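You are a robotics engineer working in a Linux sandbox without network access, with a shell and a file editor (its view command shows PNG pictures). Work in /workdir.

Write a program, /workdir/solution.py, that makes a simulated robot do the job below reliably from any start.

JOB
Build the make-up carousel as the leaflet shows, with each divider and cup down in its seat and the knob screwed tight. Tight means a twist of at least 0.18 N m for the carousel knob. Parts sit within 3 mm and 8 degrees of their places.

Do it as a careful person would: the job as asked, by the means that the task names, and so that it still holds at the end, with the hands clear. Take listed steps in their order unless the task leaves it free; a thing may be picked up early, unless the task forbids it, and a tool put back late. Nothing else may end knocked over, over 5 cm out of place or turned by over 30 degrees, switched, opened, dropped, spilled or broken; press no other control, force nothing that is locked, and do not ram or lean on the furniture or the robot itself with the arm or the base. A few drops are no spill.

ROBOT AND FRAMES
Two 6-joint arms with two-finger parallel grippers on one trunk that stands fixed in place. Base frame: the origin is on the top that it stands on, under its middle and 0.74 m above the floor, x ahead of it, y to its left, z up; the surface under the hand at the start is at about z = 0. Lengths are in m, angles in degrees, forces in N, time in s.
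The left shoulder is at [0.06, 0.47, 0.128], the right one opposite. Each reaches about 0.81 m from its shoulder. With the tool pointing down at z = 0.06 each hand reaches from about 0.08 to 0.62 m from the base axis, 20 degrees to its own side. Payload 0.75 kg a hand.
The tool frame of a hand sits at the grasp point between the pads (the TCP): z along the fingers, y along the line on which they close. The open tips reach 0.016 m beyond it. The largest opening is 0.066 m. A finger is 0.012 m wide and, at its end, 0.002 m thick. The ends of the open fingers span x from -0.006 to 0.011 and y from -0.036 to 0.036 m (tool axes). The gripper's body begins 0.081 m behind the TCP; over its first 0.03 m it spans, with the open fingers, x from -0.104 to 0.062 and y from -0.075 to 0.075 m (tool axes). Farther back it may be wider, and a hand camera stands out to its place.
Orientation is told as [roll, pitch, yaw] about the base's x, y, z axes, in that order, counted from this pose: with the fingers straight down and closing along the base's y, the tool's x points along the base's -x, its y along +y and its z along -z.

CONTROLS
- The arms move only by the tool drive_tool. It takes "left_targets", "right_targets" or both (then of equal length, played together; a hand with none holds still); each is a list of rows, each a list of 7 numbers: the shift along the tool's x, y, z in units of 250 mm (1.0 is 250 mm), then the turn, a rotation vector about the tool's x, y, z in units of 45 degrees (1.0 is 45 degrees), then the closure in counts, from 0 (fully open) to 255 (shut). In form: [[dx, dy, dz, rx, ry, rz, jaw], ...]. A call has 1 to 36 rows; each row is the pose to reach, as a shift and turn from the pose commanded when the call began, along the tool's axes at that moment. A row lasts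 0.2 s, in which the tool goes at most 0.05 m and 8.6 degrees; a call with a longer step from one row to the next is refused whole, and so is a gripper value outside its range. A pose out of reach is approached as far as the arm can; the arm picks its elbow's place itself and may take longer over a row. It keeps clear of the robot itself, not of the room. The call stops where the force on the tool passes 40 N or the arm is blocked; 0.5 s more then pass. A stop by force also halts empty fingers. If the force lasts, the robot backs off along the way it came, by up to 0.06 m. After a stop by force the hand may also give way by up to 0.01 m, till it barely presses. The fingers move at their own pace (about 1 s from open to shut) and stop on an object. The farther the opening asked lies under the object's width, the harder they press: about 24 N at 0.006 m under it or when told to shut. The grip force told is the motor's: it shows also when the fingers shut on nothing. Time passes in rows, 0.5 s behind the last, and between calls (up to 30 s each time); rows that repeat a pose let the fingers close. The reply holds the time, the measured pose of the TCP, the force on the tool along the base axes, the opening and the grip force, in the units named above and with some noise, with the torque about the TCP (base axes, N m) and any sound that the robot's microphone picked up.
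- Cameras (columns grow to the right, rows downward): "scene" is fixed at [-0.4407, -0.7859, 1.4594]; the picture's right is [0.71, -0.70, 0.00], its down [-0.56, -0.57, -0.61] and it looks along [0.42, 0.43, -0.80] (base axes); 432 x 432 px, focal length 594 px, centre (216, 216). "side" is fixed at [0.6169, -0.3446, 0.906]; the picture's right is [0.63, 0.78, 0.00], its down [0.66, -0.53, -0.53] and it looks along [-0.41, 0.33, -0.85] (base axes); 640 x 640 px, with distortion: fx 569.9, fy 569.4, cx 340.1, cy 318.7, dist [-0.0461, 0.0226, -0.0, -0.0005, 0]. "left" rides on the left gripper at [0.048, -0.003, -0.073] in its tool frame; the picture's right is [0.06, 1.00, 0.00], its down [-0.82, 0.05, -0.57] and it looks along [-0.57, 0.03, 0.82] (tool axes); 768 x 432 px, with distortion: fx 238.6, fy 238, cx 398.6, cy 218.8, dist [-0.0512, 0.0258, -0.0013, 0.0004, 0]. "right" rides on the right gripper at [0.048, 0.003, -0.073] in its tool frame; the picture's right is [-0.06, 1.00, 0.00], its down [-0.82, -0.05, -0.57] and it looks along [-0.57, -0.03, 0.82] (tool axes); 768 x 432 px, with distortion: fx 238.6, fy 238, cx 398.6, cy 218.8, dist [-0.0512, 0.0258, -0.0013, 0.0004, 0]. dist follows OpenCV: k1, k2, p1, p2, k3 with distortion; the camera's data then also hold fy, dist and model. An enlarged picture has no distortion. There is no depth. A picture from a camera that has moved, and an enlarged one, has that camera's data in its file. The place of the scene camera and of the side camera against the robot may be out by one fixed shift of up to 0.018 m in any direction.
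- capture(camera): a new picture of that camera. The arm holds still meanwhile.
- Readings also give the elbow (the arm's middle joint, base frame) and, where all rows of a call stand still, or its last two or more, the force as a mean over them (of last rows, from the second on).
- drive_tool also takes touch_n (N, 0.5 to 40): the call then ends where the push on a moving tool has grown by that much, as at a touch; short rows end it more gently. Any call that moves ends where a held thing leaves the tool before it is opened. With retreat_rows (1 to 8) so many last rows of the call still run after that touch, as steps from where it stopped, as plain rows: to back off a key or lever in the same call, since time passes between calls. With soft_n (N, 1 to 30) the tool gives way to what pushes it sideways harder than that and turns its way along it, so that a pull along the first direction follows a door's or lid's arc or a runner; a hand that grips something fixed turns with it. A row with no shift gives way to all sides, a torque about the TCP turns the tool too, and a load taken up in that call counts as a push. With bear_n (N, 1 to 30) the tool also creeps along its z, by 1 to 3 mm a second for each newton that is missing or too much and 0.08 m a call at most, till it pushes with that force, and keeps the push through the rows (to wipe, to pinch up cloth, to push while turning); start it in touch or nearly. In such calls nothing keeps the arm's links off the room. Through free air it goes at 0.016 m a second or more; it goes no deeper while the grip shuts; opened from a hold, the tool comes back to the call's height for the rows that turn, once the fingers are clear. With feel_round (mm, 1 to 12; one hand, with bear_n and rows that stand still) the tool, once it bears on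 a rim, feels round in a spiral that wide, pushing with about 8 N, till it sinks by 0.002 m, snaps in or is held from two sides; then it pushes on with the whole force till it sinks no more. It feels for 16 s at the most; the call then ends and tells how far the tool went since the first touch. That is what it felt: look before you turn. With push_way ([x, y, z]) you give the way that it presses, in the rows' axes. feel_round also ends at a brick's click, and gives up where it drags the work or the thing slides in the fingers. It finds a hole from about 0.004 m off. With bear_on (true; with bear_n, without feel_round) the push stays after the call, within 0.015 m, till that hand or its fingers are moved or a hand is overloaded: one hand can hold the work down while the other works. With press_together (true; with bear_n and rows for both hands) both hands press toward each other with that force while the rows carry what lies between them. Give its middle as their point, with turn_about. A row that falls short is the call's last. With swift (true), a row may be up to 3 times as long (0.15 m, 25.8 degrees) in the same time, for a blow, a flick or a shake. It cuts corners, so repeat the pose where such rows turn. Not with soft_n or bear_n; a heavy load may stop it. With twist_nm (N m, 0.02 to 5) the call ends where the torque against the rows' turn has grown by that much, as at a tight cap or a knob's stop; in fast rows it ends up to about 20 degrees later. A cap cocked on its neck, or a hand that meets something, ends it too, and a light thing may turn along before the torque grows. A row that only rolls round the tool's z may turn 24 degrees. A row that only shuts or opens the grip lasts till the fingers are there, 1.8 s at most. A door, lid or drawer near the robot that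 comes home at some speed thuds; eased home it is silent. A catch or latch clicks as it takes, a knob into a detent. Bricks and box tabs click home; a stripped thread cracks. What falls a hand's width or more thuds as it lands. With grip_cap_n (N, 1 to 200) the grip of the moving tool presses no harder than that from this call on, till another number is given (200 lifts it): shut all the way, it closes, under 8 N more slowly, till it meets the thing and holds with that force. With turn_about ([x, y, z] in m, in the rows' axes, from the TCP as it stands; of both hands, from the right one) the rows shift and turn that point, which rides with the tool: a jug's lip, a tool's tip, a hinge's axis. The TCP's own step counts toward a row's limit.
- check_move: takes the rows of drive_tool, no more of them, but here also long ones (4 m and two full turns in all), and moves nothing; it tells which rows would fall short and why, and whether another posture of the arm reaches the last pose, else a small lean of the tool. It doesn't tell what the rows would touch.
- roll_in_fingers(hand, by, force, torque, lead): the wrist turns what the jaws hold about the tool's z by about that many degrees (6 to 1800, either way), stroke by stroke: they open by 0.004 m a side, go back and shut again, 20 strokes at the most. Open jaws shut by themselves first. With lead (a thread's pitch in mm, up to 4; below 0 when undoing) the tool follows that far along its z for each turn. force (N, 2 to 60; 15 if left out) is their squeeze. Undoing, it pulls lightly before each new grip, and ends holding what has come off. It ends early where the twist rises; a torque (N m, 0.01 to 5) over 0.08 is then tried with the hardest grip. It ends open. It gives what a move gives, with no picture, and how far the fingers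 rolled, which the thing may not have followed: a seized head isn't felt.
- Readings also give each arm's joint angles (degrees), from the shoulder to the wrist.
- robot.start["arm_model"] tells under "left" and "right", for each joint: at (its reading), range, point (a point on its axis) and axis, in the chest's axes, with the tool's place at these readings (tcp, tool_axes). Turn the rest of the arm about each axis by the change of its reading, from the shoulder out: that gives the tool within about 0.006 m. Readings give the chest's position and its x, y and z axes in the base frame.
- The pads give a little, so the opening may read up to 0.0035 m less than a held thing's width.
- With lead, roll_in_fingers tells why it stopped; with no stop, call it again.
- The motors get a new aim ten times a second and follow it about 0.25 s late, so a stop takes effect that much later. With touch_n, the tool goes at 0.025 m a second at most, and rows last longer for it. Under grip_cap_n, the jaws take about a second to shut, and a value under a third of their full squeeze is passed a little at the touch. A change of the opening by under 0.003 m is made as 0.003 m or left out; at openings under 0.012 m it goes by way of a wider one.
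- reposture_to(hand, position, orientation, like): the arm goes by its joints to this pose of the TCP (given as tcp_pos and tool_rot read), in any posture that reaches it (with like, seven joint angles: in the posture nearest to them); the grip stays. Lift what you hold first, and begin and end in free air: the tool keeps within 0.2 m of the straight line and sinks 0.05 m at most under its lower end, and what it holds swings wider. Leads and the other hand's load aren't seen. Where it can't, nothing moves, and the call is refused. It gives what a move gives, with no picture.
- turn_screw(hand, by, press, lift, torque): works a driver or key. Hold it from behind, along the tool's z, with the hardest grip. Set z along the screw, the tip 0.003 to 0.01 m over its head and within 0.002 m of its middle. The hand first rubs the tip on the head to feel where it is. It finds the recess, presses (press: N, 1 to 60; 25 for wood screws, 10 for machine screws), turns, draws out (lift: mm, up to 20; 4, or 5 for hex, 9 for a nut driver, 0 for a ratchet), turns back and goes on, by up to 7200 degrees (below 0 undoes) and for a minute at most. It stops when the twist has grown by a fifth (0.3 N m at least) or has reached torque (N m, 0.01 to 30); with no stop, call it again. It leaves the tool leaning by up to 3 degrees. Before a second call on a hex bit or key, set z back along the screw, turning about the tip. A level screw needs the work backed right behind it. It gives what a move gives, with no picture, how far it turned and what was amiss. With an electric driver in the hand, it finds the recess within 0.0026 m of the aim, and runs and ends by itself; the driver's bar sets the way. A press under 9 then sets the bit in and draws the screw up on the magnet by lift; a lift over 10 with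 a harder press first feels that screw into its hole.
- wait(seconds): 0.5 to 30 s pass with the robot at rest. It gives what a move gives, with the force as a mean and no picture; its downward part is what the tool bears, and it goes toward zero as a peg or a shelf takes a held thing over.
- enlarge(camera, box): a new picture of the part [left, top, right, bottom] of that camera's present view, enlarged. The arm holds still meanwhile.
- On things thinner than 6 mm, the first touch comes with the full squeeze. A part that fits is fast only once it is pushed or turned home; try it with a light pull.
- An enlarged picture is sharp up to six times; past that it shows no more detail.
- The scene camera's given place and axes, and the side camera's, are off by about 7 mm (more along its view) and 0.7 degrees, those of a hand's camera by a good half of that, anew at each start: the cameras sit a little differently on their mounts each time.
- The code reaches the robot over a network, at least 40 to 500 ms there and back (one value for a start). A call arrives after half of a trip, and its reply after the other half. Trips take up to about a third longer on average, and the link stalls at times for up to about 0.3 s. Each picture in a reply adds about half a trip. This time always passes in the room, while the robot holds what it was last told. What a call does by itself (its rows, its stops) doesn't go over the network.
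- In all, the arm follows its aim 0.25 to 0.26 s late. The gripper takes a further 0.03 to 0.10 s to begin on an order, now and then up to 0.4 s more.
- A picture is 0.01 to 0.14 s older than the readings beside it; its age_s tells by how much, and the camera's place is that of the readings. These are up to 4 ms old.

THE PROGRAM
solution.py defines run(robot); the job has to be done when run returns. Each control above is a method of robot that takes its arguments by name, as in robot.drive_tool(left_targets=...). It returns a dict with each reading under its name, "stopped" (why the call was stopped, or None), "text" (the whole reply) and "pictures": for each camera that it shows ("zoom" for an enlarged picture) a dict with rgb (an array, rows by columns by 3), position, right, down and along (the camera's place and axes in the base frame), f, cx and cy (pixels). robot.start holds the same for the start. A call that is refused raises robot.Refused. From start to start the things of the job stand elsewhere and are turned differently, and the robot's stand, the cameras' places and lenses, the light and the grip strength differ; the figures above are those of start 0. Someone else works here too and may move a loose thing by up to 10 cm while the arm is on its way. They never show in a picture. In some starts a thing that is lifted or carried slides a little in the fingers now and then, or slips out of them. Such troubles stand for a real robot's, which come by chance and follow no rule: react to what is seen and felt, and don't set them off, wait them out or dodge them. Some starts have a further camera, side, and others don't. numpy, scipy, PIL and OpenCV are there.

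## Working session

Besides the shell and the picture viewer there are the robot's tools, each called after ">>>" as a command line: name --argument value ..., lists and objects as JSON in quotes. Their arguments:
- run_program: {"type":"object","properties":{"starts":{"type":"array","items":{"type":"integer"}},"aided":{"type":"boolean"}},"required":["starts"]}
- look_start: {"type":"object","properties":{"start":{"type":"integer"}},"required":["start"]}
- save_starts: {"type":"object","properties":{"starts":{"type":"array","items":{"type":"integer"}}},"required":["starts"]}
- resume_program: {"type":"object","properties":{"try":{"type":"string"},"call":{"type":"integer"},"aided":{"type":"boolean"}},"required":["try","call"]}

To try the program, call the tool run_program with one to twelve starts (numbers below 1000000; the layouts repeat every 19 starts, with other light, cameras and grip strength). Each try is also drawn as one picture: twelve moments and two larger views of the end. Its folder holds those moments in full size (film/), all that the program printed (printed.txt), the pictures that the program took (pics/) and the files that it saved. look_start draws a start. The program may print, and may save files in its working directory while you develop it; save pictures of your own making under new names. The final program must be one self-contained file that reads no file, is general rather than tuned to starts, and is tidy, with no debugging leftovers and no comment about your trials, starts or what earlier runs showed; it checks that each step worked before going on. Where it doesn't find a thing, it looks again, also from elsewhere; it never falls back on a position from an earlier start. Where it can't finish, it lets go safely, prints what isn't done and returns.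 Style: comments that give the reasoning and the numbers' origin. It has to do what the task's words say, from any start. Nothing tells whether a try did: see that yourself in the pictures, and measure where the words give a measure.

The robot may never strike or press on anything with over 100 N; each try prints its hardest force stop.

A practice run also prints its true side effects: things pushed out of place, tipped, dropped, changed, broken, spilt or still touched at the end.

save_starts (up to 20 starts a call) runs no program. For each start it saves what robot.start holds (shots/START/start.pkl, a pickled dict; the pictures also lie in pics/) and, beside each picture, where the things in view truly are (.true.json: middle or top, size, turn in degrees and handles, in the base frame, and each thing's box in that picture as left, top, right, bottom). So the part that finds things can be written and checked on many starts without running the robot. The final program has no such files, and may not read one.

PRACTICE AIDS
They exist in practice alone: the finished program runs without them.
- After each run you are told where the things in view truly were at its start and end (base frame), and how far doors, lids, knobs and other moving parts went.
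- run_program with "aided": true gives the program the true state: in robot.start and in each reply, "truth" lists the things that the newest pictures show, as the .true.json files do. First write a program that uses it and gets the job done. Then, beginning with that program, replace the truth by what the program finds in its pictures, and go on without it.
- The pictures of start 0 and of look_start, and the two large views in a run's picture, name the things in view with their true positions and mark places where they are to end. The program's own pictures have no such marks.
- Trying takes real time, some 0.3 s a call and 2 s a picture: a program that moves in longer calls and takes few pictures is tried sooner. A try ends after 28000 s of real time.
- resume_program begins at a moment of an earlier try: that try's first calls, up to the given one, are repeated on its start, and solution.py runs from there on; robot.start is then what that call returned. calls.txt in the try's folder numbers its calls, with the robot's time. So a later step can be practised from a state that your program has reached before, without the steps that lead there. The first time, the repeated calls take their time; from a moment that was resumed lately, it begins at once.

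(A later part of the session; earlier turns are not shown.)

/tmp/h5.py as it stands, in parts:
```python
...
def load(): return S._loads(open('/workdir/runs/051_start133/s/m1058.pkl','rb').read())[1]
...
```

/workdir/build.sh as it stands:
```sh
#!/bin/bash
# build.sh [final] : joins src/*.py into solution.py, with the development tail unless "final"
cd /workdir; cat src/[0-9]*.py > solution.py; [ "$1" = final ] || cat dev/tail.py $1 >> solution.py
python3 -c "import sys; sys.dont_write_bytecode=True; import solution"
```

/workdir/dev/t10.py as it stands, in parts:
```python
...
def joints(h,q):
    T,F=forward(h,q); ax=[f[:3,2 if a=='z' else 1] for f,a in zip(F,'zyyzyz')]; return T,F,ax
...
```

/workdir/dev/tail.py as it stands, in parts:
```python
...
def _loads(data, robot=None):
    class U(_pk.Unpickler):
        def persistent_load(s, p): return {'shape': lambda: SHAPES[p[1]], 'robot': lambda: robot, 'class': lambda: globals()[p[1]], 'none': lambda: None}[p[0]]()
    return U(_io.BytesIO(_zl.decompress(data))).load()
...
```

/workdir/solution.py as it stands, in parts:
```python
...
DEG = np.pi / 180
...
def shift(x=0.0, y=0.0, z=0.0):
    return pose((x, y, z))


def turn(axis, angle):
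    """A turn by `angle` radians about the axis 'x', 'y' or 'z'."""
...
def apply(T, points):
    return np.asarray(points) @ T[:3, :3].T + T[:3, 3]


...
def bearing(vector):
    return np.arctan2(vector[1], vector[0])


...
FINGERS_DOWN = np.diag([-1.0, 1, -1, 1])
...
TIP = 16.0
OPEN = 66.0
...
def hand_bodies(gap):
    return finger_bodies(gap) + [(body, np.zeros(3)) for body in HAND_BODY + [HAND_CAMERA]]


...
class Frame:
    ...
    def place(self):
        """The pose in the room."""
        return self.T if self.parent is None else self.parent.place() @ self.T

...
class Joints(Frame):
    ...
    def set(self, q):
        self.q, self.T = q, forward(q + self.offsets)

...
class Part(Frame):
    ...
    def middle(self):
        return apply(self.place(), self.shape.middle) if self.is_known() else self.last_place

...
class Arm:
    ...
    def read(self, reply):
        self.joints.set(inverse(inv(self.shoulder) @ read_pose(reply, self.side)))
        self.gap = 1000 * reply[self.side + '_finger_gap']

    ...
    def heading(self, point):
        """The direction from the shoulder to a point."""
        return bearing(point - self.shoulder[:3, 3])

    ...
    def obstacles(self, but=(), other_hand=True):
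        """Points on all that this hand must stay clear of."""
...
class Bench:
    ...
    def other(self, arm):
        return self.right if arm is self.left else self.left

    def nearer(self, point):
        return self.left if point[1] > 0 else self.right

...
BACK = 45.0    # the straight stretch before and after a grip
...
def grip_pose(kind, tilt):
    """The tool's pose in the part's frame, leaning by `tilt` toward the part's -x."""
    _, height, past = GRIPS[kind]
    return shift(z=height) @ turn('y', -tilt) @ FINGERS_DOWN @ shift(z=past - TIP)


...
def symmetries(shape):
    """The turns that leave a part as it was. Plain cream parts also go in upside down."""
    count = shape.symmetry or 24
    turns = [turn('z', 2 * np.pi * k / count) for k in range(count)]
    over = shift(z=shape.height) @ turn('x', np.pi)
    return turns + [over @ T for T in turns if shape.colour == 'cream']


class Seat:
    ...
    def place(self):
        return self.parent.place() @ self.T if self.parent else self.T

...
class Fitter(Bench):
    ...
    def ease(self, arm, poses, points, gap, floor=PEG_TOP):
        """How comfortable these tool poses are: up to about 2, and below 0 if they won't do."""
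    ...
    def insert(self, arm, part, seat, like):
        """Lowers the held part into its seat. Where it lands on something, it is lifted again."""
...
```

>>> run_program --starts '[260,298,299,300,301,302,303,304,305,306,307,308]'

```text
start 260: the program ran to its end; ended at 2285 s after 1401 calls; force stops 0; side effects: none; picture: runs/057_start260/film.png
truly, at the start (base frame, m): carousel foot middle [0.376, -0.027, 0.026], turned 0.0 degrees; glide ring middle [0.194, 0.094, 0.011], turned -13.0 degrees; turntable tray middle [0.397, 0.215, 0.079], turned -90.0 degrees; carousel divider middle [0.242, 0.325, 0.035], turned 0.0 degrees; carousel divider middle [0.242, 0.275, 0.035], turned 0.0 degrees; carousel divider middle [0.242, 0.225, 0.035], turned 0.0 degrees; carousel divider middle [0.242, 0.175, 0.035], turned 0.0 degrees; carousel sleeve middle [0.276, -0.149, 0.023], turned 54.0 degrees; cup tray middle [0.408, -0.307, 0.016], turned -90.0 degrees; brush cup middle [0.185, -0.108, 0.026], turned 177.0 degrees; brush cup middle [0.23, -0.221, 0.029], turned -90.0 degrees; brush cup middle [0.262, -0.298, 0.029], turned 86.0 degrees; brush cup middle [0.146, -0.303, 0.023], turned -45.0 degrees; carousel sleeve middle [0.294, -0.201, 0.023], turned -171.0 degrees; ring dish middle [0.438, -0.14, 0.014], turned -1.0 degrees; carousel knob middle [0.362, -0.135, 0.022], turned 147.0 degrees
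truly, at the end (base frame, m): carousel foot middle [0.326, -0.026, 0.026], turned 3.0 degrees; glide ring middle [0.327, -0.026, 0.021], turned -48.0 degrees; turntable tray middle [0.327, -0.026, 0.098], turned -85.0 degrees; carousel divider middle [0.277, -0.03, 0.057], turned 5.0 degrees; carousel divider middle [0.33, -0.076, 0.057], turned 95.0 degrees; carousel divider middle [0.376, -0.022, 0.057], turned -175.0 degrees; carousel divider middle [0.322, 0.023, 0.057], turned -85.0 degrees; carousel sleeve middle [0.326, -0.026, 0.072], turned -175.0 degrees; cup tray middle [0.326, -0.026, 0.099], turned 5.0 degrees; brush cup middle [0.364, -0.059, 0.115], turned 154.0 degrees; brush cup middle [0.294, -0.064, 0.115], turned -86.0 degrees; brush cup middle [0.359, 0.012, 0.115], turned 105.0 degrees; brush cup middle [0.288, 0.006, 0.115], turned 5.0 degrees; carousel sleeve middle [0.326, -0.026, 0.126], turned -85.0 degrees; ring dish middle [0.326, -0.026, 0.151], turned 95.0 degrees; carousel knob middle [0.327, -0.026, 0.18], turned 62.0 degrees
Stopped because no divider is within reach to hold the turntable by. Still to do: tighten the knob, see that the dividers are upright.

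start 298: the program ran to its end; ended at 2608 s after 1490 calls; force stops 0; side effects: none; picture: runs/057_start298/film.png
truly, at the start (base frame, m): carousel foot middle [0.376, -0.027, 0.026], turned 0.0 degrees; glide ring middle [0.194, 0.094, 0.011], turned -13.0 degrees; turntable tray middle [0.397, 0.215, 0.079], turned -90.0 degrees; carousel divider middle [0.242, 0.325, 0.035], turned 0.0 degrees; carousel divider middle [0.242, 0.275, 0.035], turned 0.0 degrees; carousel divider middle [0.242, 0.225, 0.035], turned 0.0 degrees; carousel divider middle [0.242, 0.175, 0.035], turned 0.0 degrees; carousel sleeve middle [0.276, -0.149, 0.023], turned 54.0 degrees; cup tray middle [0.408, -0.307, 0.016], turned -90.0 degrees; brush cup middle [0.185, -0.108, 0.026], turned 177.0 degrees; brush cup middle [0.23, -0.221, 0.029], turned -90.0 degrees; brush cup middle [0.262, -0.298, 0.029], turned 86.0 degrees; brush cup middle [0.146, -0.303, 0.023], turned -45.0 degrees; carousel sleeve middle [0.294, -0.201, 0.023], turned -171.0 degrees; ring dish middle [0.438, -0.14, 0.014], turned -1.0 degrees; carousel knob middle [0.362, -0.135, 0.022], turned 147.0 degrees
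truly, at the end (base frame, m): carousel foot middle [0.352, -0.034, 0.026], turned -1.0 degrees; glide ring middle [0.352, -0.034, 0.021], turned -3.0 degrees; turntable tray middle [0.352, -0.035, 0.098], turned -93.0 degrees; carousel divider middle [0.355, 0.015, 0.057], turned -93.0 degrees; carousel divider middle [0.302, -0.032, 0.057], turned -3.0 degrees; carousel divider middle [0.35, -0.085, 0.057], turned 87.0 degrees; carousel divider middle [0.401, -0.034, 0.057], turned 177.0 degrees; carousel sleeve middle [0.352, -0.035, 0.072], turned 177.0 degrees; cup tray middle [0.352, -0.035, 0.099], turned -2.0 degrees; brush cup middle [0.385, -0.071, 0.115], turned 150.0 degrees; brush cup middle [0.315, -0.069, 0.115], turned -91.0 degrees; brush cup middle [0.388, -0.001, 0.115], turned 99.0 degrees; brush cup middle [0.318, 0.002, 0.115], turned -3.0 degrees; carousel sleeve middle [0.352, -0.035, 0.126], turned -93.0 degrees; ring dish middle [0.352, -0.035, 0.151], turned -3.0 degrees; carousel knob middle [0.352, -0.035, 0.174], turned 34.0 degrees

start 299: the program ran to its end; ended at 2865 s after 1473 calls; force stops 0; side effects: none; picture: runs/057_start299/film.png
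truly, at the start (base frame, m): carousel foot middle [0.307, -0.032, 0.026], turned -89.0 degrees; glide ring middle [0.364, 0.295, 0.011], turned -37.0 degrees; turntable tray middle [0.383, 0.16, 0.079], turned 177.0 degrees; carousel divider middle [0.242, 0.325, 0.035], turned 0.0 degrees; carousel divider middle [0.242, 0.275, 0.035], turned 0.0 degrees; carousel divider middle [0.242, 0.225, 0.035], turned 0.0 degrees; carousel divider middle [0.242, 0.175, 0.035], turned 0.0 degrees; carousel sleeve middle [0.302, -0.155, 0.023], turned -90.0 degrees; cup tray middle [0.408, -0.307, 0.016], turned -90.0 degrees; brush cup middle [0.23, -0.153, 0.029], turned -90.0 degrees; brush cup middle [0.23, -0.221, 0.029], turned -90.0 degrees; brush cup middle [0.219, -0.276, 0.029], turned 103.0 degrees; brush cup middle [0.149, -0.347, 0.023], turned -114.0 degrees; carousel sleeve middle [0.27, -0.273, 0.023], turned -32.0 degrees; ring dish middle [0.452, 0.01, 0.008], turned 10.0 degrees; carousel knob middle [0.476, -0.079, 0.016], turned 134.0 degrees
truly, at the end (base frame, m): carousel foot middle [0.306, -0.033, 0.026], turned -89.0 degrees; glide ring middle [0.306, -0.033, 0.021], turned -127.0 degrees; turntable tray middle [0.306, -0.033, 0.098], turned 90.0 degrees; carousel divider middle [0.306, 0.017, 0.057], turned -90.0 degrees; carousel divider middle [0.256, -0.033, 0.057], turned 1.0 degrees; carousel divider middle [0.307, -0.083, 0.057], turned 90.0 degrees; carousel divider middle [0.356, -0.033, 0.057], turned 180.0 degrees; carousel sleeve middle [0.306, -0.033, 0.072], turned -91.0 degrees; cup tray middle [0.306, -0.033, 0.099], turned -91.0 degrees; brush cup middle [0.272, 0.003, 0.115], turned 164.0 degrees; brush cup middle [0.27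, -0.067, 0.115], turned -166.0 degrees; brush cup middle [0.341, -0.069, 0.115], turned 10.0 degrees; brush cup middle [0.342, 0.002, 0.115], turned -116.0 degrees; carousel sleeve middle [0.306, -0.033, 0.126], turned 179.0 degrees; ring dish middle [0.306, -0.033, 0.151], turned -90.0 degrees; carousel knob middle [0.306, -0.033, 0.174], turned -101.0 degrees

start 300: the program ran to its end; ended at 2456 s after 1412 calls; force stops 0; side effects: none; picture: runs/057_start300/film.png
truly, at the start (base frame, m): carousel foot middle [0.32, 0.068, 0.026], turned -90.0 degrees; glide ring middle [0.224, 0.187, 0.011], turned 0.0 degrees; turntable tray middle [0.406, 0.28, 0.079], turned -85.0 degrees; carousel divider middle [0.237, 0.421, 0.035], turned 1.0 degrees; carousel divider middle [0.238, 0.371, 0.035], turned 1.0 degrees; carousel divider middle [0.238, 0.321, 0.035], turned 1.0 degrees; carousel divider middle [0.239, 0.271, 0.035], turned 1.0 degrees; carousel sleeve middle [0.275, -0.043, 0.023], turned 66.0 degrees; cup tray middle [0.408, -0.207, 0.016], turned -90.0 degrees; brush cup middle [0.194, -0.063, 0.029], turned 93.0 degrees; brush cup middle [0.23, -0.121, 0.029], turned -90.0 degrees; brush cup middle [0.253, -0.184, 0.029], turned -111.0 degrees; brush cup middle [0.2, -0.188, 0.029], turned -66.0 degrees; carousel sleeve middle [0.305, -0.104, 0.023], turned -154.0 degrees; ring dish middle [0.448, -0.021, 0.014], turned 71.0 degrees; carousel knob middle [0.422, 0.123, 0.016], turned -12.0 degrees
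truly, at the end (base frame, m): carousel foot middle [0.321, 0.068, 0.026], turned -90.0 degrees; glide ring middle [0.321, 0.068, 0.021], turned 35.0 degrees; turntable tray middle [0.321, 0.068, 0.098], turned -88.0 degrees; carousel divider middle [0.371, 0.07, 0.057], turned -178.0 degrees; carousel divider middle [0.323, 0.019, 0.057], turned 92.0 degrees; carousel divider middle [0.272, 0.066, 0.057], turned 2.0 degrees; carousel divider middle [0.319, 0.118, 0.057], turned -87.0 degrees; carousel sleeve middle [0.321, 0.068, 0.126], turned 91.0 degrees; cup tray middle [0.321, 0.068, 0.099], turned -88.0 degrees; brush cup middle [0.285, 0.102, 0.115], turned 107.0 degrees; brush cup middle [0.358, 0.033, 0.115], turned -73.0 degrees; brush cup middle [0.355, 0.104, 0.115], turned -125.0 degrees; brush cup middle [0.286, 0.031, 0.115], turned -64.0 degrees; carousel sleeve middle [0.321, 0.068, 0.072], turned -87.0 degrees; ring dish middle [0.321, 0.068, 0.151], turned 91.0 degrees; carousel knob middle [0.321, 0.068, 0.174], turned 77.0 degrees

start 301: the program ran to its end; ended at 2261 s after 1395 calls; force stops 0; side effects: none; picture: runs/057_start301/film.png
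truly, at the start (base frame, m): carousel foot middle [0.294, -0.012, 0.026], turned -88.0 degrees; glide ring middle [0.198, 0.108, 0.011], turned -85.0 degrees; turntable tray middle [0.393, 0.213, 0.079], turned -91.0 degrees; carousel divider middle [0.239, 0.324, 0.035], turned -1.0 degrees; carousel divider middle [0.239, 0.274, 0.035], turned -1.0 degrees; carousel divider middle [0.238, 0.224, 0.035], turned -1.0 degrees; carousel divider middle [0.238, 0.174, 0.035], turned -1.0 degrees; carousel sleeve middle [0.334, -0.141, 0.023], turned -118.0 degrees; cup tray middle [0.408, -0.307, 0.016], turned -90.0 degrees; brush cup middle [0.181, -0.149, 0.027], turned -79.0 degrees; brush cup middle [0.281, -0.202, 0.029], turned 13.0 degrees; brush cup middle [0.23, -0.289, 0.029], turned -90.0 degrees; brush cup middle [0.181, -0.37, 0.027], turned 97.0 degrees; carousel sleeve middle [0.283, -0.309, 0.023], turned -65.0 degrees; ring dish middle [0.459, -0.182, 0.014], turned -37.0 degrees; carousel knob middle [0.423, -0.06, 0.016], turned -142.0 degrees
truly, at the end (base frame, m): carousel foot middle [0.293, -0.013, 0.026], turned -88.0 degrees; glide ring middle [0.293, -0.013, 0.021], turned -136.0 degrees; turntable tray middle [0.293, -0.012, 0.098], turned -106.0 degrees; carousel divider middle [0.246, 0.001, 0.057], turned -16.0 degrees; carousel divider middle [0.279, -0.06, 0.057], turned 74.0 degrees; carousel divider middle [0.341, -0.027, 0.057], turned 164.0 degrees; carousel divider middle [0.307, 0.035, 0.057], turned -106.0 degrees; carousel sleeve middle [0.293, -0.012, 0.072], turned -17.0 degrees; cup tray middle [0.293, -0.012, 0.099], turned -17.0 degrees; brush cup middle [0.316, -0.056, 0.115], turned 175.0 degrees; brush cup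 middle [0.337, 0.011, 0.115], turned -3.0 degrees; brush cup middle [0.249, -0.036, 0.115], turned -92.0 degrees; brush cup middle [0.269, 0.032, 0.115], turned 11.0 degrees; carousel sleeve middle [0.293, -0.012, 0.126], turned -17.0 degrees; ring dish middle [0.293, -0.012, 0.151], turned -19.0 degrees; carousel knob middle [0.293, -0.012, 0.174], turned -141.0 degrees

start 302: the program ran to its end; ended at 2335 s after 1429 calls; force stops 0; side effects: none; picture: runs/057_start302/film.png
truly, at the start (base frame, m): carousel foot middle [0.277, 0.035, 0.026], turned -92.0 degrees; glide ring middle [0.226, 0.186, 0.011], turned -95.0 degrees; turntable tray middle [0.359, 0.238, 0.079], turned 174.0 degrees; carousel divider middle [0.192, 0.375, 0.035], turned 0.0 degrees; carousel divider middle [0.192, 0.325, 0.035], turned 0.0 degrees; carousel divider middle [0.192, 0.275, 0.035], turned 0.0 degrees; carousel divider middle [0.192, 0.225, 0.035], turned 0.0 degrees; carousel sleeve middle [0.243, -0.328, 0.023], turned -30.0 degrees; cup tray middle [0.358, -0.257, 0.016], turned -90.0 degrees; brush cup middle [0.166, -0.08, 0.029], turned 160.0 degrees; brush cup middle [0.18, -0.171, 0.029], turned -90.0 degrees; brush cup middle [0.198, -0.256, 0.029], turned -74.0 degrees; brush cup middle [0.154, -0.338, 0.029], turned 106.0 degrees; carousel sleeve middle [0.3, -0.153, 0.023], turned -18.0 degrees; ring dish middle [0.392, 0.08, 0.008], turned 93.0 degrees; carousel knob middle [0.36, -0.124, 0.022], turned 89.0 degrees
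truly, at the end (base frame, m): carousel foot middle [0.278, 0.036, 0.026], turned -92.0 degrees; glide ring middle [0.278, 0.036, 0.021], turned -80.0 degrees; turntable tray middle [0.278, 0.036, 0.098], turned -164.0 degrees; carousel divider middle [0.264, 0.084, 0.057], turned 106.0 degrees; carousel divider middle [0.326, 0.05, 0.057], turned 16.0 degrees; carousel divider middle [0.23, 0.022, 0.057], turned 16.0 degrees; carousel divider middle [0.292, -0.011, 0.057], turned 106.0 degrees; carousel sleeve middle [0.278, 0.036, 0.072], turned 106.0 degrees; cup tray middle [0.279, 0.036, 0.099], turned -74.0 degrees; brush cup middle [0.254, -0.007, 0.115], turned 173.0 degrees; brush cup middle [0.322, 0.012, 0.115], turned -44.0 degrees; brush cup middle [0.303, 0.08, 0.115], turned -60.0 degrees; brush cup middle [0.235, 0.061, 0.115], turned 1.0 degrees; carousel sleeve middle [0.279, 0.036, 0.126], turned 16.0 degrees; ring dish middle [0.278, 0.036, 0.151], turned 108.0 degrees; carousel knob middle [0.278, 0.036, 0.174], turned 80.0 degrees

start 303: the program ran to its end; ended at 2287 s after 1389 calls; force stops 0; side effects: none; picture: runs/057_start303/film.png
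truly, at the start (base frame, m): carousel foot middle [0.274, 0.032, 0.026], turned -90.0 degrees; glide ring middle [0.161, 0.165, 0.011], turned -147.0 degrees; turntable tray middle [0.345, 0.233, 0.079], turned 82.0 degrees; carousel divider middle [0.185, 0.375, 0.035], turned 3.0 degrees; carousel divider middle [0.188, 0.325, 0.035], turned 3.0 degrees; carousel divider middle [0.19, 0.275, 0.035], turned 3.0 degrees; carousel divider middle [0.193, 0.225, 0.035], turned 3.0 degrees; carousel sleeve middle [0.239, -0.081, 0.023], turned -81.0 degrees; cup tray middle [0.358, -0.257, 0.016], turned -90.0 degrees; brush cup middle [0.163, -0.08, 0.029], turned 25.0 degrees; brush cup middle [0.18, -0.171, 0.029], turned -90.0 degrees; brush cup middle [0.192, -0.245, 0.029], turned 171.0 degrees; brush cup middle [0.128, -0.328, 0.026], turned -63.0 degrees; carousel sleeve middle [0.24, -0.254, 0.023], turned 80.0 degrees; ring dish middle [0.352, -0.093, 0.014], turned 169.0 degrees; carousel knob middle [0.414, 0.068, 0.016], turned -119.0 degrees
truly, at the end (base frame, m): carousel foot middle [0.275, 0.032, 0.026], turned -90.0 degrees; glide ring middle [0.275, 0.032, 0.021], turned -107.0 degrees; turntable tray middle [0.275, 0.032, 0.098], turned 88.0 degrees; carousel divider middle [0.277, 0.082, 0.057], turned 88.0 degrees; carousel divider middle [0.325, 0.03, 0.057], turned -2.0 degrees; carousel divider middle [0.226, 0.034, 0.057], turned -2.0 degrees; carousel divider middle [0.273, -0.018, 0.057], turned 88.0 degrees; carousel sleeve middle [0.275, 0.032, 0.072], turned -3.0 degrees; cup tray middle [0.276, 0.032, 0.099], turned -93.0 degrees; brush cup middle [0.239, -0.001, 0.115], turned 20.0 degrees; brush cup middle [0.309, -0.006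, 0.115], turned -93.0 degrees; brush cup middle [0.313, 0.065, 0.115], turned 165.0 degrees; brush cup middle [0.242, 0.07, 0.115], turned -153.0 degrees; carousel sleeve middle [0.276, 0.032, 0.126], turned 177.0 degrees; ring dish middle [0.275, 0.032, 0.151], turned 177.0 degrees; carousel knob middle [0.275, 0.032, 0.174], turned -106.0 degrees

start 304: the program ran to its end; ended at 2458 s after 1516 calls; force stops 0; side effects: none; picture: runs/057_start304/film.png
truly, at the start (base frame, m): carousel foot middle [0.33, 0.024, 0.026], turned -95.0 degrees; glide ring middle [0.259, 0.141, 0.011], turned -18.0 degrees; turntable tray middle [0.391, 0.27, 0.079], turned -87.0 degrees; carousel divider middle [0.231, 0.373, 0.035], turned 3.0 degrees; carousel divider middle [0.233, 0.324, 0.035], turned 3.0 degrees; carousel divider middle [0.235, 0.274, 0.035], turned 3.0 degrees; carousel divider middle [0.238, 0.224, 0.035], turned 3.0 degrees; carousel sleeve middle [0.275, -0.087, 0.023], turned -70.0 degrees; cup tray middle [0.408, -0.257, 0.016], turned -90.0 degrees; brush cup middle [0.181, -0.156, 0.027], turned 139.0 degrees; brush cup middle [0.258, -0.153, 0.029], turned -70.0 degrees; brush cup middle [0.221, -0.249, 0.029], turned 169.0 degrees; brush cup middle [0.225, -0.377, 0.023], turned 96.0 degrees; carousel sleeve middle [0.422, -0.15, 0.023], turned 131.0 degrees; ring dish middle [0.471, -0.064, 0.013], turned -179.0 degrees; carousel knob middle [0.482, 0.049, 0.016], turned 162.0 degrees
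truly, at the end (base frame, m): carousel foot middle [0.331, 0.026, 0.026], turned -95.0 degrees; glide ring middle [0.33, 0.027, 0.021], turned -58.0 degrees; turntable tray middle [0.33, 0.026, 0.098], turned -96.0 degrees; carousel divider middle [0.281, 0.031, 0.057], turned -6.0 degrees; carousel divider middle [0.336, 0.077, 0.057], turned -97.0 degrees; carousel divider middle [0.325, -0.023, 0.057], turned 84.0 degrees; carousel divider middle [0.38, 0.02, 0.057], turned 174.0 degrees; carousel sleeve middle [0.33, 0.026, 0.072], turned -8.0 degrees; cup tray middle [0.33, 0.026, 0.099], turned -96.0 degrees; brush cup middle [0.369, 0.058, 0.115], turned 14.0 degrees; brush cup middle [0.292, -0.005, 0.115], turned -61.0 degrees; brush cup middle [0.362, -0.013, 0.115], turned -168.0 degrees; brush cup middle [0.299, 0.065, 0.115], turned 104.0 degrees; carousel sleeve middle [0.33, 0.026, 0.126], turned 173.0 degrees; ring dish middle [0.33, 0.026, 0.151], turned 173.0 degrees; carousel knob middle [0.33, 0.026, 0.174], turned 104.0 degrees

start 305: the program ran to its end; ended at 2485 s after 1563 calls; force stops 0; side effects: none; picture: runs/057_start305/film.png
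truly, at the start (base frame, m): carousel foot middle [0.255, 0.072, 0.026], turned -95.0 degrees; glide ring middle [0.262, 0.192, 0.011], turned -170.0 degrees; turntable tray middle [0.395, 0.351, 0.079], turned -81.0 degrees; carousel divider middle [0.228, 0.421, 0.035], turned 3.0 degrees; carousel divider middle [0.23, 0.371, 0.035], turned 3.0 degrees; carousel divider middle [0.232, 0.321, 0.035], turned 3.0 degrees; carousel divider middle [0.235, 0.272, 0.035], turned 3.0 degrees; carousel sleeve middle [0.321, -0.039, 0.023], turned -14.0 degrees; cup tray middle [0.408, -0.207, 0.016], turned -90.0 degrees; brush cup middle [0.252, -0.053, 0.029], turned 28.0 degrees; brush cup middle [0.23, -0.121, 0.029], turned -90.0 degrees; brush cup middle [0.276, -0.184, 0.029], turned 177.0 degrees; brush cup middle [0.2, -0.289, 0.029], turned -4.0 degrees; carousel sleeve middle [0.224, -0.178, 0.023], turned -111.0 degrees; ring dish middle [0.388, -0.002, 0.012], turned 102.0 degrees; carousel knob middle [0.427, -0.094, 0.022], turned 33.0 degrees
truly, at the end (base frame, m): carousel foot middle [0.256, 0.072, 0.026], turned -95.0 degrees; glide ring middle [0.256, 0.072, 0.021], turned 162.0 degrees; turntable tray middle [0.256, 0.072, 0.098], turned -70.0 degrees; carousel divider middle [0.239, 0.119, 0.057], turned 111.0 degrees; carousel divider middle [0.209, 0.055, 0.057], turned 20.0 degrees; carousel divider middle [0.273, 0.024, 0.057], turned 110.0 degrees; carousel divider middle [0.302, 0.089, 0.057], turned -160.0 degrees; carousel sleeve middle [0.256, 0.072, 0.126], turned 20.0 degrees; cup tray middle [0.256, 0.072, 0.099], turned -69.0 degrees; brush cup middle [0.236, 0.027, 0.115], turned 63.0 degrees; brush cup middle [0.211, 0.093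, 0.115], turned -55.0 degrees; brush cup middle [0.302, 0.052, 0.115], turned -121.0 degrees; brush cup middle [0.276, 0.118, 0.115], turned 32.0 degrees; carousel sleeve middle [0.256, 0.072, 0.072], turned 20.0 degrees; ring dish middle [0.256, 0.072, 0.151], turned 21.0 degrees; carousel knob middle [0.256, 0.072, 0.174], turned -5.0 degrees

start 306: the program ran to its end; ended at 3025 s after 1497 calls; force stops 0; side effects: none; picture: runs/057_start306/film.png
truly, at the start (base frame, m): carousel foot middle [0.252, 0.037, 0.026], turned -83.0 degrees; glide ring middle [0.192, 0.165, 0.011], turned -90.0 degrees; turntable tray middle [0.347, 0.265, 0.079], turned -90.0 degrees; carousel divider middle [0.192, 0.375, 0.035], turned 0.0 degrees; carousel divider middle [0.192, 0.325, 0.035], turned 0.0 degrees; carousel divider middle [0.192, 0.275, 0.035], turned 0.0 degrees; carousel divider middle [0.192, 0.225, 0.035], turned 0.0 degrees; carousel sleeve middle [0.194, -0.071, 0.023], turned 76.0 degrees; cup tray middle [0.358, -0.257, 0.016], turned -90.0 degrees; brush cup middle [0.206, -0.117, 0.029], turned -172.0 degrees; brush cup middle [0.218, -0.177, 0.029], turned 13.0 degrees; brush cup middle [0.18, -0.239, 0.029], turned -90.0 degrees; brush cup middle [0.085, -0.304, 0.023], turned -105.0 degrees; carousel sleeve middle [0.236, -0.264, 0.023], turned -77.0 degrees; ring dish middle [0.408, -0.023, 0.008], turned -5.0 degrees; carousel knob middle [0.406, -0.148, 0.022], turned -32.0 degrees
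truly, at the end (base frame, m): carousel foot middle [0.252, 0.038, 0.026], turned -83.0 degrees; glide ring middle [0.252, 0.037, 0.021], turned -119.0 degrees; turntable tray middle [0.253, 0.038, 0.098], turned -163.0 degrees; carousel divider middle [0.238, 0.086, 0.057], turned 107.0 degrees; carousel divider middle [0.299, 0.051, 0.057], turned 17.0 degrees; carousel divider middle [0.206, 0.024, 0.057], turned 17.0 degrees; carousel divider middle [0.267, -0.011, 0.057], turned 106.0 degrees; carousel sleeve middle [0.252, 0.038, 0.126], turned 106.0 degrees; cup tray middle [0.252, 0.038, 0.099], turned -75.0 degrees; brush cup middle [0.209, 0.062, 0.115], turned -142.0 degrees; brush cup middle [0.228, -0.005, 0.115], turned 44.0 degrees; brush cup middle [0.277, 0.081, 0.115], turned -84.0 degrees; brush cup middle [0.296, 0.013, 0.115], turned -87.0 degrees; carousel sleeve middle [0.253, 0.038, 0.072], turned 106.0 degrees; ring dish middle [0.253, 0.038, 0.151], turned 104.0 degrees; carousel knob middle [0.253, 0.038, 0.174], turned -131.0 degrees

start 307: the program ran to its end; ended at 2348 s after 1425 calls; force stops 0; side effects: none; picture: runs/057_start307/film.png
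truly, at the start (base frame, m): carousel foot middle [0.257, 0.038, 0.026], turned -93.0 degrees; glide ring middle [0.218, 0.16, 0.011], turned -63.0 degrees; turntable tray middle [0.358, 0.288, 0.079], turned 3.0 degrees; carousel divider middle [0.192, 0.375, 0.035], turned 0.0 degrees; carousel divider middle [0.192, 0.325, 0.035], turned 0.0 degrees; carousel divider middle [0.192, 0.275, 0.035], turned 0.0 degrees; carousel divider middle [0.192, 0.225, 0.035], turned 0.0 degrees; carousel sleeve middle [0.228, -0.314, 0.023], turned 120.0 degrees; cup tray middle [0.349, -0.249, 0.016], turned -88.0 degrees; brush cup middle [0.136, -0.1, 0.029], turned 0.0 degrees; brush cup middle [0.185, -0.169, 0.029], turned 40.0 degrees; brush cup middle [0.245, -0.243, 0.029], turned -1.0 degrees; brush cup middle [0.151, -0.356, 0.026], turned -60.0 degrees; carousel sleeve middle [0.24, -0.171, 0.023], turned -88.0 degrees; ring dish middle [0.347, -0.099, 0.014], turned 30.0 degrees; carousel knob middle [0.374, 0.036, 0.016], turned -128.0 degrees
truly, at the end (base frame, m): carousel foot middle [0.259, 0.038, 0.026], turned -93.0 degrees; glide ring middle [0.259, 0.038, 0.021], turned -79.0 degrees; turntable tray middle [0.258, 0.039, 0.098], turned 18.0 degrees; carousel divider middle [0.244, 0.086, 0.057], turned 108.0 degrees; carousel divider middle [0.305, 0.053, 0.057], turned 18.0 degrees; carousel divider middle [0.211, 0.024, 0.057], turned 18.0 degrees; carousel divider middle [0.273, -0.009, 0.057], turned 108.0 degrees; carousel sleeve middle [0.259, 0.038, 0.126], turned -163.0 degrees; cup tray middle [0.259, 0.038, 0.099], turned -72.0 degrees; brush cup middle [0.281, 0.083, 0.115], turned -1.0 degrees; brush cup middle [0.303, 0.016, 0.115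], turned 90.0 degrees; brush cup middle [0.236, -0.006, 0.115], turned 48.0 degrees; brush cup middle [0.215, 0.061, 0.115], turned -144.0 degrees; carousel sleeve middle [0.258, 0.039, 0.072], turned 18.0 degrees; ring dish middle [0.258, 0.039, 0.151], turned 108.0 degrees; carousel knob middle [0.258, 0.039, 0.174], turned 148.0 degrees

start 308: the program ran to its end; ended at 2258 s after 1380 calls; force stops 0; side effects: none; picture: runs/057_start308/film.png
truly, at the start (base frame, m): carousel foot middle [0.343, 0.031, 0.026], turned 177.0 degrees; glide ring middle [0.217, 0.123, 0.01], turned -87.0 degrees; turntable tray middle [0.358, 0.246, 0.079], turned 178.0 degrees; carousel divider middle [0.19, 0.371, 0.035], turned 0.0 degrees; carousel divider middle [0.19, 0.321, 0.035], turned 0.0 degrees; carousel divider middle [0.191, 0.271, 0.035], turned 0.0 degrees; carousel divider middle [0.191, 0.221, 0.035], turned 0.0 degrees; carousel sleeve middle [0.253, -0.103, 0.023], turned -89.0 degrees; cup tray middle [0.362, -0.253, 0.016], turned -89.0 degrees; brush cup middle [0.181, -0.102, 0.029], turned -89.0 degrees; brush cup middle [0.182, -0.17, 0.029], turned -89.0 degrees; brush cup middle [0.216, -0.25, 0.029], turned 152.0 degrees; brush cup middle [0.199, -0.321, 0.029], turned 78.0 degrees; carousel sleeve middle [0.23, -0.198, 0.023], turned -121.0 degrees; ring dish middle [0.406, -0.097, 0.014], turned 12.0 degrees; carousel knob middle [0.328, -0.111, 0.022], turned 91.0 degrees
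truly, at the end (base frame, m): carousel foot middle [0.343, 0.031, 0.026], turned 177.0 degrees; glide ring middle [0.344, 0.031, 0.021], turned -85.0 degrees; turntable tray middle [0.343, 0.031, 0.098], turned 176.0 degrees; carousel divider middle [0.392, 0.027, 0.057], turned 176.0 degrees; carousel divider middle [0.34, -0.018, 0.057], turned 86.0 degrees; carousel divider middle [0.347, 0.08, 0.057], turned -94.0 degrees; carousel divider middle [0.293, 0.034, 0.057], turned -4.0 degrees; carousel sleeve middle [0.344, 0.031, 0.072], turned -4.0 degrees; cup tray middle [0.343, 0.03, 0.099], turned -95.0 degrees; brush cup middle [0.306, -0.002, 0.115], turned -99.0 degrees; brush cup middle [0.376, -0.008, 0.115], turned -65.0 degrees; brush cup middle [0.311, 0.069, 0.115], turned 148.0 degrees; brush cup middle [0.382, 0.063, 0.115], turned 161.0 degrees; carousel sleeve middle [0.344, 0.03, 0.126], turned -94.0 degrees; ring dish middle [0.343, 0.031, 0.151], turned -5.0 degrees; carousel knob middle [0.343, 0.031, 0.174], turned -25.0 degrees
```

```bash
cd /workdir; cat > /tmp/d57.py <<'E'
import numpy as np
R={298:((352,-35,-93),[(355,15),(302,-32),(350,-85),(401,-34)],[(385,-71),(315,-69),(388,-1),(318,2)]),
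299:((306,-33,90),[(306,17),(256,-33),(307,-83),(356,-33)],[(272,3),(270,-67),(341,-69),(342,2)]),
300:((321,68,-88),[(371,70),(323,19),(272,66),(319,118)],[(285,102),(358,33),(355,104),(286,31)]),
301:((293,-12,-106),[(246,1),(279,-60),(341,-27),(307,35)],[(316,-56),(337,11),(249,-36),(269,32)]),
302:((278,36,-164),[(264,84),(326,50),(230,22),(292,-11)],[(254,-7),(322,12),(303,80),(235,61)]),
303:((275,32,88),[(277,82),(325,30),(226,34),(273,-18)],[(239,-1),(309,-6),(313,65),(242,70)]),
304:((330,26,-96),[(281,31),(336,77),(325,-23),(380,20)],[(369,58),(292,-5),(362,-13),(299,65)]),
305:((256,72,-70),[(239,119),(209,55),(273,24),(302,89)],[(236,27),(211,93),(302,52),(276,118)]),
306:((253,38,-163),[(238,86),(299,51),(206,24),(267,-11)],[(209,62),(228,-5),(277,81),(296,13)]),
307:((258,39,18),[(244,86),(305,53),(211,24),(273,-9)],[(281,83),(303,16),(236,-6),(215,61)]),
308:((343,31,176),[(392,27),(340,-18),(347,80),(293,34)],[(306,-2),(376,-8),(311,69),(382,63)])}
for s,((x,y,a),D,C) in R.items():
    def off(P,r,ph):
        A=np.radians(a+ph+90*np.arange(4)); S=np.c_[np.cos(A),np.sin(A)]*r+[x,y]
        return [round(float(np.linalg.norm(S-p,axis=1).min()),1) for p in np.array(P)]
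    print(s,'dividers',off(D,49.5,0),'cups',off(C,50,45))
E
python3 /tmp/d57.py; wc -c runs/057_*/printed.txt; tail -45 runs/057_start260/calls.txt | cut -c1-120; ls runs/057_start260 runs/057_start260/pics | head -30; cat dev/steady_map.py dev/pinch_map.py
```

```text
298 dividers [0.7, 0.7, 0.8, 3.6] cups [1.2, 0.6, 1.3, 0.6]
299 dividers [0.5, 0.5, 1.1, 0.5] cups [1.5, 1.5, 0.7, 0.7]
300 dividers [0.6, 0.5, 0.5, 0.6] cups [0.6, 1.0, 0.6, 1.0]
301 dividers [0.9, 0.5, 1.4, 0.7] cups [1.3, 1.3, 0.4, 0.4]
302 dividers [0.5, 0.5, 0.5, 0.7] cups [0.8, 0.4, 0.8, 1.1]
303 dividers [0.6, 0.6, 0.5, 0.6] cups [1.2, 1.4, 1.8, 1.8]
304 dividers [0.3, 2.0, 0.3, 1.1] cups [0.6, 1.0, 0.6, 0.5]
305 dividers [0.5, 0.5, 1.5, 0.5] cups [1.2, 0.3, 1.3, 1.3]
306 dividers [0.8, 2.0, 0.6, 1.7] cups [0.5, 1.9, 1.3, 1.9]
307 dividers [1.3, 1.3, 0.3, 1.0] cups [0.6, 0.5, 0.8, 1.7]
308 dividers [0.7, 0.6, 0.7, 0.8] cups [0.8, 1.3, 0.8, 1.5]
135 runs/057_start260/printed.txt
  0 runs/057_start298/printed.txt
  0 runs/057_start299/printed.txt
  0 runs/057_start300/printed.txt
  0 runs/057_start301/printed.txt
  0 runs/057_start302/printed.txt
  0 runs/057_start303/printed.txt
  0 runs/057_start304/printed.txt
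  0 runs/057_start305/printed.txt
  0 runs/057_start306/printed.txt
  0 runs/057_start307/printed.txt
  0 runs/057_start308/printed.txt
135 total
1357 2161.8 s drive_tool
1358 2162.7 s drive_tool
1359 2163.8 s drive_tool
1360 2164.0 s enlarge
1361 2165.2 s enlarge
1362 2167.6 s drive_tool
1363 2169.6 s drive_tool
1364 2169.8 s enlarge
1365 2171.3 s enlarge
1366 2176.9 s drive_tool
1367 2178.4 s drive_tool
1368 2187.5 s drive_tool
1369 2195.3 s drive_tool
1370 2195.5 s enlarge
1371 2197.7 s drive_tool
1372 2199.7 s drive_tool
1373 2207.8 s drive_tool
1374 2214.0 s drive_tool
1375 2214.3 s enlarge
1376 2221.4 s drive_tool
1377 2221.6 s enlarge
1378 2231.1 s drive_tool
1379 2233.9 s drive_tool
1380 2234.1 s enlarge
1381 2241.7 s drive_tool
1382 2241.9 s enlarge
1383 2245.1 s drive_tool
1384 2245.3 s enlarge
1385 2252.5 s drive_tool
1386 2252.7 s enlarge
1387 2259.9 s drive_tool
1388 2260.2 s enlarge
1389 2262.8 s drive_tool
1390 2263.1 s enlarge
1391 2265.8 s drive_tool
1392 2266.0 s enlarge
1393 2268.8 s drive_tool
1394 2269.0 s enlarge
1395 2271.8 s drive_tool
1396 2272.1 s enlarge
1397 2274.8 s drive_tool
1398 2275.0 s enlarge
1399 2277.8 s drive_tool
1400 2278.1 s enlarge
1401 2285.0 s drive_tool
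runs/057_start260:
calls.txt
film
film.png
pics
printed.txt
solution.py

runs/057_start260/pics:
000_left.json
000_left.png
000_right.json
000_right.png
000_scene.json
000_scene.png
000_side.json
000_side.png
005_zoom.json
005_zoom.png
008_zoom.json
008_zoom.png
011_zoom.json
011_zoom.png
016_zoom.json
016_zoom.png
019_zoom.json
019_zoom.png
025_zoom.json
025_zoom.png
028_zoom.json
import sys; sys.path.insert(0,'/workdir'); sys.dont_write_bytecode=True
import solution as S, numpy as np
from solution import *
calls,job=S._loads(open('/workdir/runs/041_start62/s/m1367.pkl','rb').read())
self=job
for arm in job.scene.arms: arm.joints.offsets*=0; arm.base.T=arm.shoulder.copy(); arm.joints.set(arm.q)
T0=job.turntable.T.copy()
for xy in (322,80),(335,76),(376,-27),(307,-32),(226,46),(258,36),(230,-30),(330,5),(380,60),(280,120),(200,0):
    job.foot.T[:2,3]=xy; row=[]
    far=job.other(job.nearer(job.foot.middle()))
    for a in range(-45,45,6):
        job.turntable.T=T0; T=job.turntable.place()
        now=(far.heading(T[:3,3])-bearing(T[:,0]))%(90*DEG)-45*DEG
        job.turntable.T=T0@turn('z',now-a*DEG)
        sweep = [apply(self.knob.place() @ like @ grip_pose('knob', 0), body.corners + offset)
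                 for like in symmetries(self.knob.shape) for body, offset in hand_bodies(OPEN)]
        holds = [T @ shift(-SLOT - 20, 0, FLOOR + 29) @ turn('y', -tilt * DEG) @ FINGERS_DOWN
                 @ shift(z=-TIP)
                 for T in symmetries(self.turntable.shape) for tilt in range(40, 80, 10)]
        points = np.vstack([far.obstacles(other_hand=False)] + sweep)
        e=[self.ease(far,[T,T@shift(z=-BACK)],points,24) for T in self.turntable.place()@holds]
        row.append(max(e))
    print(xy,far.side[0],' '.join('%4.1f'%x for x in row))
print(' '*11,' '.join('%4d'%x for x in range(-45,45,6)))
import sys; sys.path.insert(0,'/workdir'); sys.dont_write_bytecode=True
import solution as S, numpy as np
from solution import *
calls,job=S._loads(open('/workdir/runs/047_start100/s/m1431.pkl','rb').read())
self=job; job.slots=job.steps[3][1]
for arm in job.scene.arms: arm.joints.offsets*=0; arm.base.T=arm.shoulder.copy(); arm.joints.set(arm.q)
T0=job.turntable.T.copy(); slot=job.slots[0]
A=range(-180,180,15)
for xy in (335,76),(380,-30),(307,-32),(226,46),(258,36),(230,-30),(380,60),(280,120):
    job.foot.T[:2,3]=xy
    for arm in job.scene.arms:
        row=[]
        for a in A:
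            job.turntable.T=T0; now=bearing(slot.place()[:,0])
            job.turntable.T=T0@turn('z',a*DEG-now)
            holds = [slot.T @ turn('z', np.pi) @ shift(-20, 0, 29) @ turn('y', -tilt * DEG) @ FINGERS_DOWN @ shift(z=-TIP) for tilt in range(40, 80, 10)]
            points = arm.obstacles(other_hand=False)
            row.append(max(self.ease(arm,[T,T@shift(z=-BACK)],points,24) for T in self.turntable.place()@holds))
        print(f'{xy[0]:3d},{xy[1]:4d}',arm.side[0],'%4d'%((arm.heading(job.foot.middle())/DEG)%360-180),' '.join('%4.1f'%x if x>0 else '   .' for x in row))
print(' '*15,' '.join('%4d'%x for x in A))
```

View /workdir/runs/057_start260/film.png

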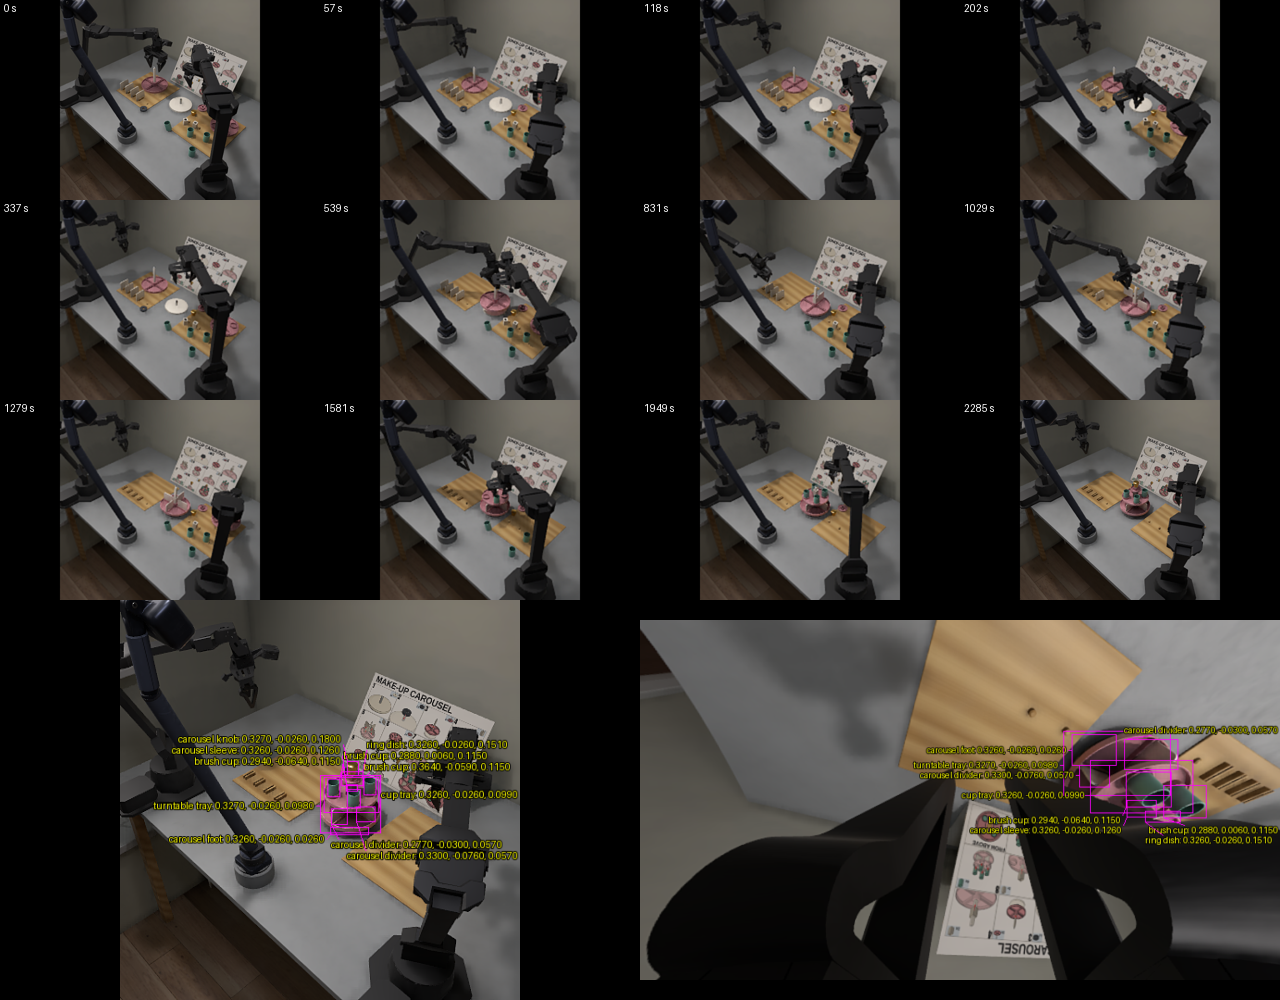

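```bash
cd /workdir; cat > /tmp/sm.py <<'E'
import sys; sys.path.insert(0,'/workdir'); sys.dont_write_bytecode=True
import solution as S, numpy as np
from solution import *
calls,job=S._loads(open('/workdir/runs/052_start133/s/m1260.pkl','rb').read())
self=job
for arm in job.scene.arms: arm.joints.offsets*=0; arm.base.T=arm.shoulder.copy(); arm.joints.set(arm.q); arm.failures=[]
T0=job.turntable.T.copy(); A=range(-45,45,4)
for xy in (326,-26),(340,-35),(352,-35),(307,-32),(322,80),(226,46),(258,36),(230,-30),(330,5),(350,23),(280,120):
    job.foot.T[:2,3]=xy; row=[]
    far=job.other(job.nearer(job.foot.middle()))
    for a in A:
        job.turntable.T=T0; T=job.turntable.place()
        now=(far.heading(T[:3,3])-bearing(T[:,0]))%(90*DEG)-45*DEG
        job.turntable.T=T0@turn('z',now-a*DEG)
        sweep = [apply(self.knob.place() @ like @ grip_pose('knob', 0), body.corners + offset)
                 for like in symmetries(self.knob.shape) for body, offset in hand_bodies(OPEN)]
        holds = [slot.T @ turn('z', np.pi) @ shift(-20, 0, 29) @ turn('y', -tilt * DEG)
                 @ FINGERS_DOWN @ shift(z=-TIP) for slot in job.slots for tilt in range(40, 80, 10)]
        points = np.vstack([far.obstacles(other_hand=False)] + sweep)
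        row.append(max(self.ease(far,[T,T@shift(z=-BACK)],points,24) for T in self.turntable.place()@holds))
    print('%4d%4d'%xy,far.side[0],' '.join('%4.1f'%x if x>0 else '   .' for x in row))
print(' '*10,' '.join('%4d'%x for x in A))
E
./build.sh; time python3 /tmp/sm.py; tail -60 runs/057_start298/calls.txt | awk '{printf "%s:%s:%s  ",$1,$2,substr($4,1,1)}'; python3 - <<'E'
import glob,json,cv2,numpy as np
for s,n in (298,12),:
    F=sorted(glob.glob(f'/workdir/runs/057_start{s}/pics/*zoom.png'),key=lambda f:int(f.split('/')[-1].split('_')[0]))[-n:]
    I=[]
    for f in F:
        im=cv2.resize(cv2.imread(f),(512,288)); j=json.load(open(f[:-3]+'json'))
        cv2.putText(im,f.split('/')[-1][:4]+str(np.round(np.array(j['position'])*1000)),(3,20),0,.55,(0,255,255),1); I.append(im)
    cv2.imwrite(f'/tmp/e{s}.png',np.vstack([np.hstack(I[k:k+3]) for k in range(0,n,3)]))
E
```

```text
 326 -26 l    .    .    .  1.5  1.5  1.2  1.4  1.4  1.4  1.4  1.4  1.4  1.4  1.5  1.5  1.5  1.5  1.5  1.5  1.5  0.8    .    .
 340 -35 l    .    .    .  0.8  1.5  1.5  1.4  1.4  1.4  1.4  1.4  1.4  1.5  1.5  1.5  1.5  1.5  1.5  1.5  1.2    .    .    .
 352 -35 l    .    .    .    .  1.5  1.5  1.5  1.4  1.4  1.4  1.4  1.4  1.5  1.5  1.5  1.5  1.5  1.5  1.5  0.6    .    .    .
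 307 -32 l    .    .  0.1  0.4  0.8  1.2  1.4  1.4  1.4  1.4  1.4  1.4  1.4  1.5  1.5  1.5  1.5  1.5  1.5  1.5  1.2    .    .
 322  80 r    .    .    .    .  1.0  1.3  1.5  1.5  1.5  1.5  1.5  1.5  1.4  1.4  1.4  1.4  1.3  1.3  1.3  0.5    .    .    .
 226  46 r    .  0.5  1.4  1.5  1.5  1.5  1.5  1.5  1.5  1.5  1.5  1.4  1.4  1.4  1.4  1.3  1.3  1.3  0.9  0.5    .    .    .
 258  36 r    .    .  1.4  1.5  1.5  1.5  1.5  1.5  1.5  1.5  1.5  1.4  1.4  1.4  1.4  1.3  1.3  1.3  0.9  0.5    .    .    .
 230 -30 l    .    .    .  0.5  0.8  1.2  1.3  1.4  1.4  1.4  1.4  1.4  1.4  1.4  1.5  1.5  1.5  1.5  1.5  1.5  1.5  1.5  0.8
 330   5 r    .    .  0.7  1.4  1.4  1.4  1.5  1.5  1.5  1.5  1.5  1.5  1.4  1.4  1.4  1.3  1.3  1.3  1.4  1.5  1.5  0.9    .
 350  23 r    .    .    .  0.4  1.4  1.4  1.5  1.5  1.5  1.5  1.5  1.5  1.4  1.4  1.4  1.4  1.4  1.4  1.5  1.5    .    .    .
 280 120 r    .    .    .  0.4  1.2  1.4  1.4  1.5  1.5  1.5  1.5  1.5  1.5  1.4  1.4  1.4  1.4  1.3  1.2  0.8    .    .    .
            -45  -41  -37  -33  -29  -25  -21  -17  -13   -9   -5   -1    3    7   11   15   19   23   27   31   35   39   43
1431:2419.9:d  1432:2420.8:d  1433:2421.7:d  1434:2423.2:d  1435:2434.4:d  1436:2442.1:d  1437:2443.4:d  1438:2451.3:d  1439:2458.5:d  1440:2458.7:e  1441:2460.2:d  1442:2461.2:d  1443:2462.1:d  1444:2463.0:d  1445:2463.9:d  1446:2464.8:d  1447:2465.8:d  1448:2467.1:d  1449:2474.4:d  1450:2475.7:d  1451:2479.6:d  1452:2479.8:e  1453:2481.4:d  1454:2482.7:d  1455:2488.4:d  1456:2489.7:d  1457:2492.8:d  1458:2493.0:e  1459:2494.8:d  1460:2495.7:d  1461:2496.8:d  1462:2497.7:d  1463:2498.6:d  1464:2499.6:d  1465:2500.7:d  1466:2502.6:d  1467:2504.8:d  1468:2506.5:d  1469:2511.7:d  1470:2515.6:d  1471:2515.8:e  1472:2524.6:d  1473:2527.0:d  1474:2527.2:e  1475:2536.3:d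  1476:2540.2:d  1477:2540.5:e  1478:2549.4:d  1479:2553.3:d  1480:2561.3:d  1481:2565.8:d  1482:2566.0:e  1483:2575.5:d  1484:2579.8:d  1485:2580.0:e  1486:2589.0:d  1487:2593.6:d  1488:2593.8:e  1489:2603.2:d  1490:2607.8:d  
real	0m9.857s
user	0m9.934s
sys	0m0.044s
```

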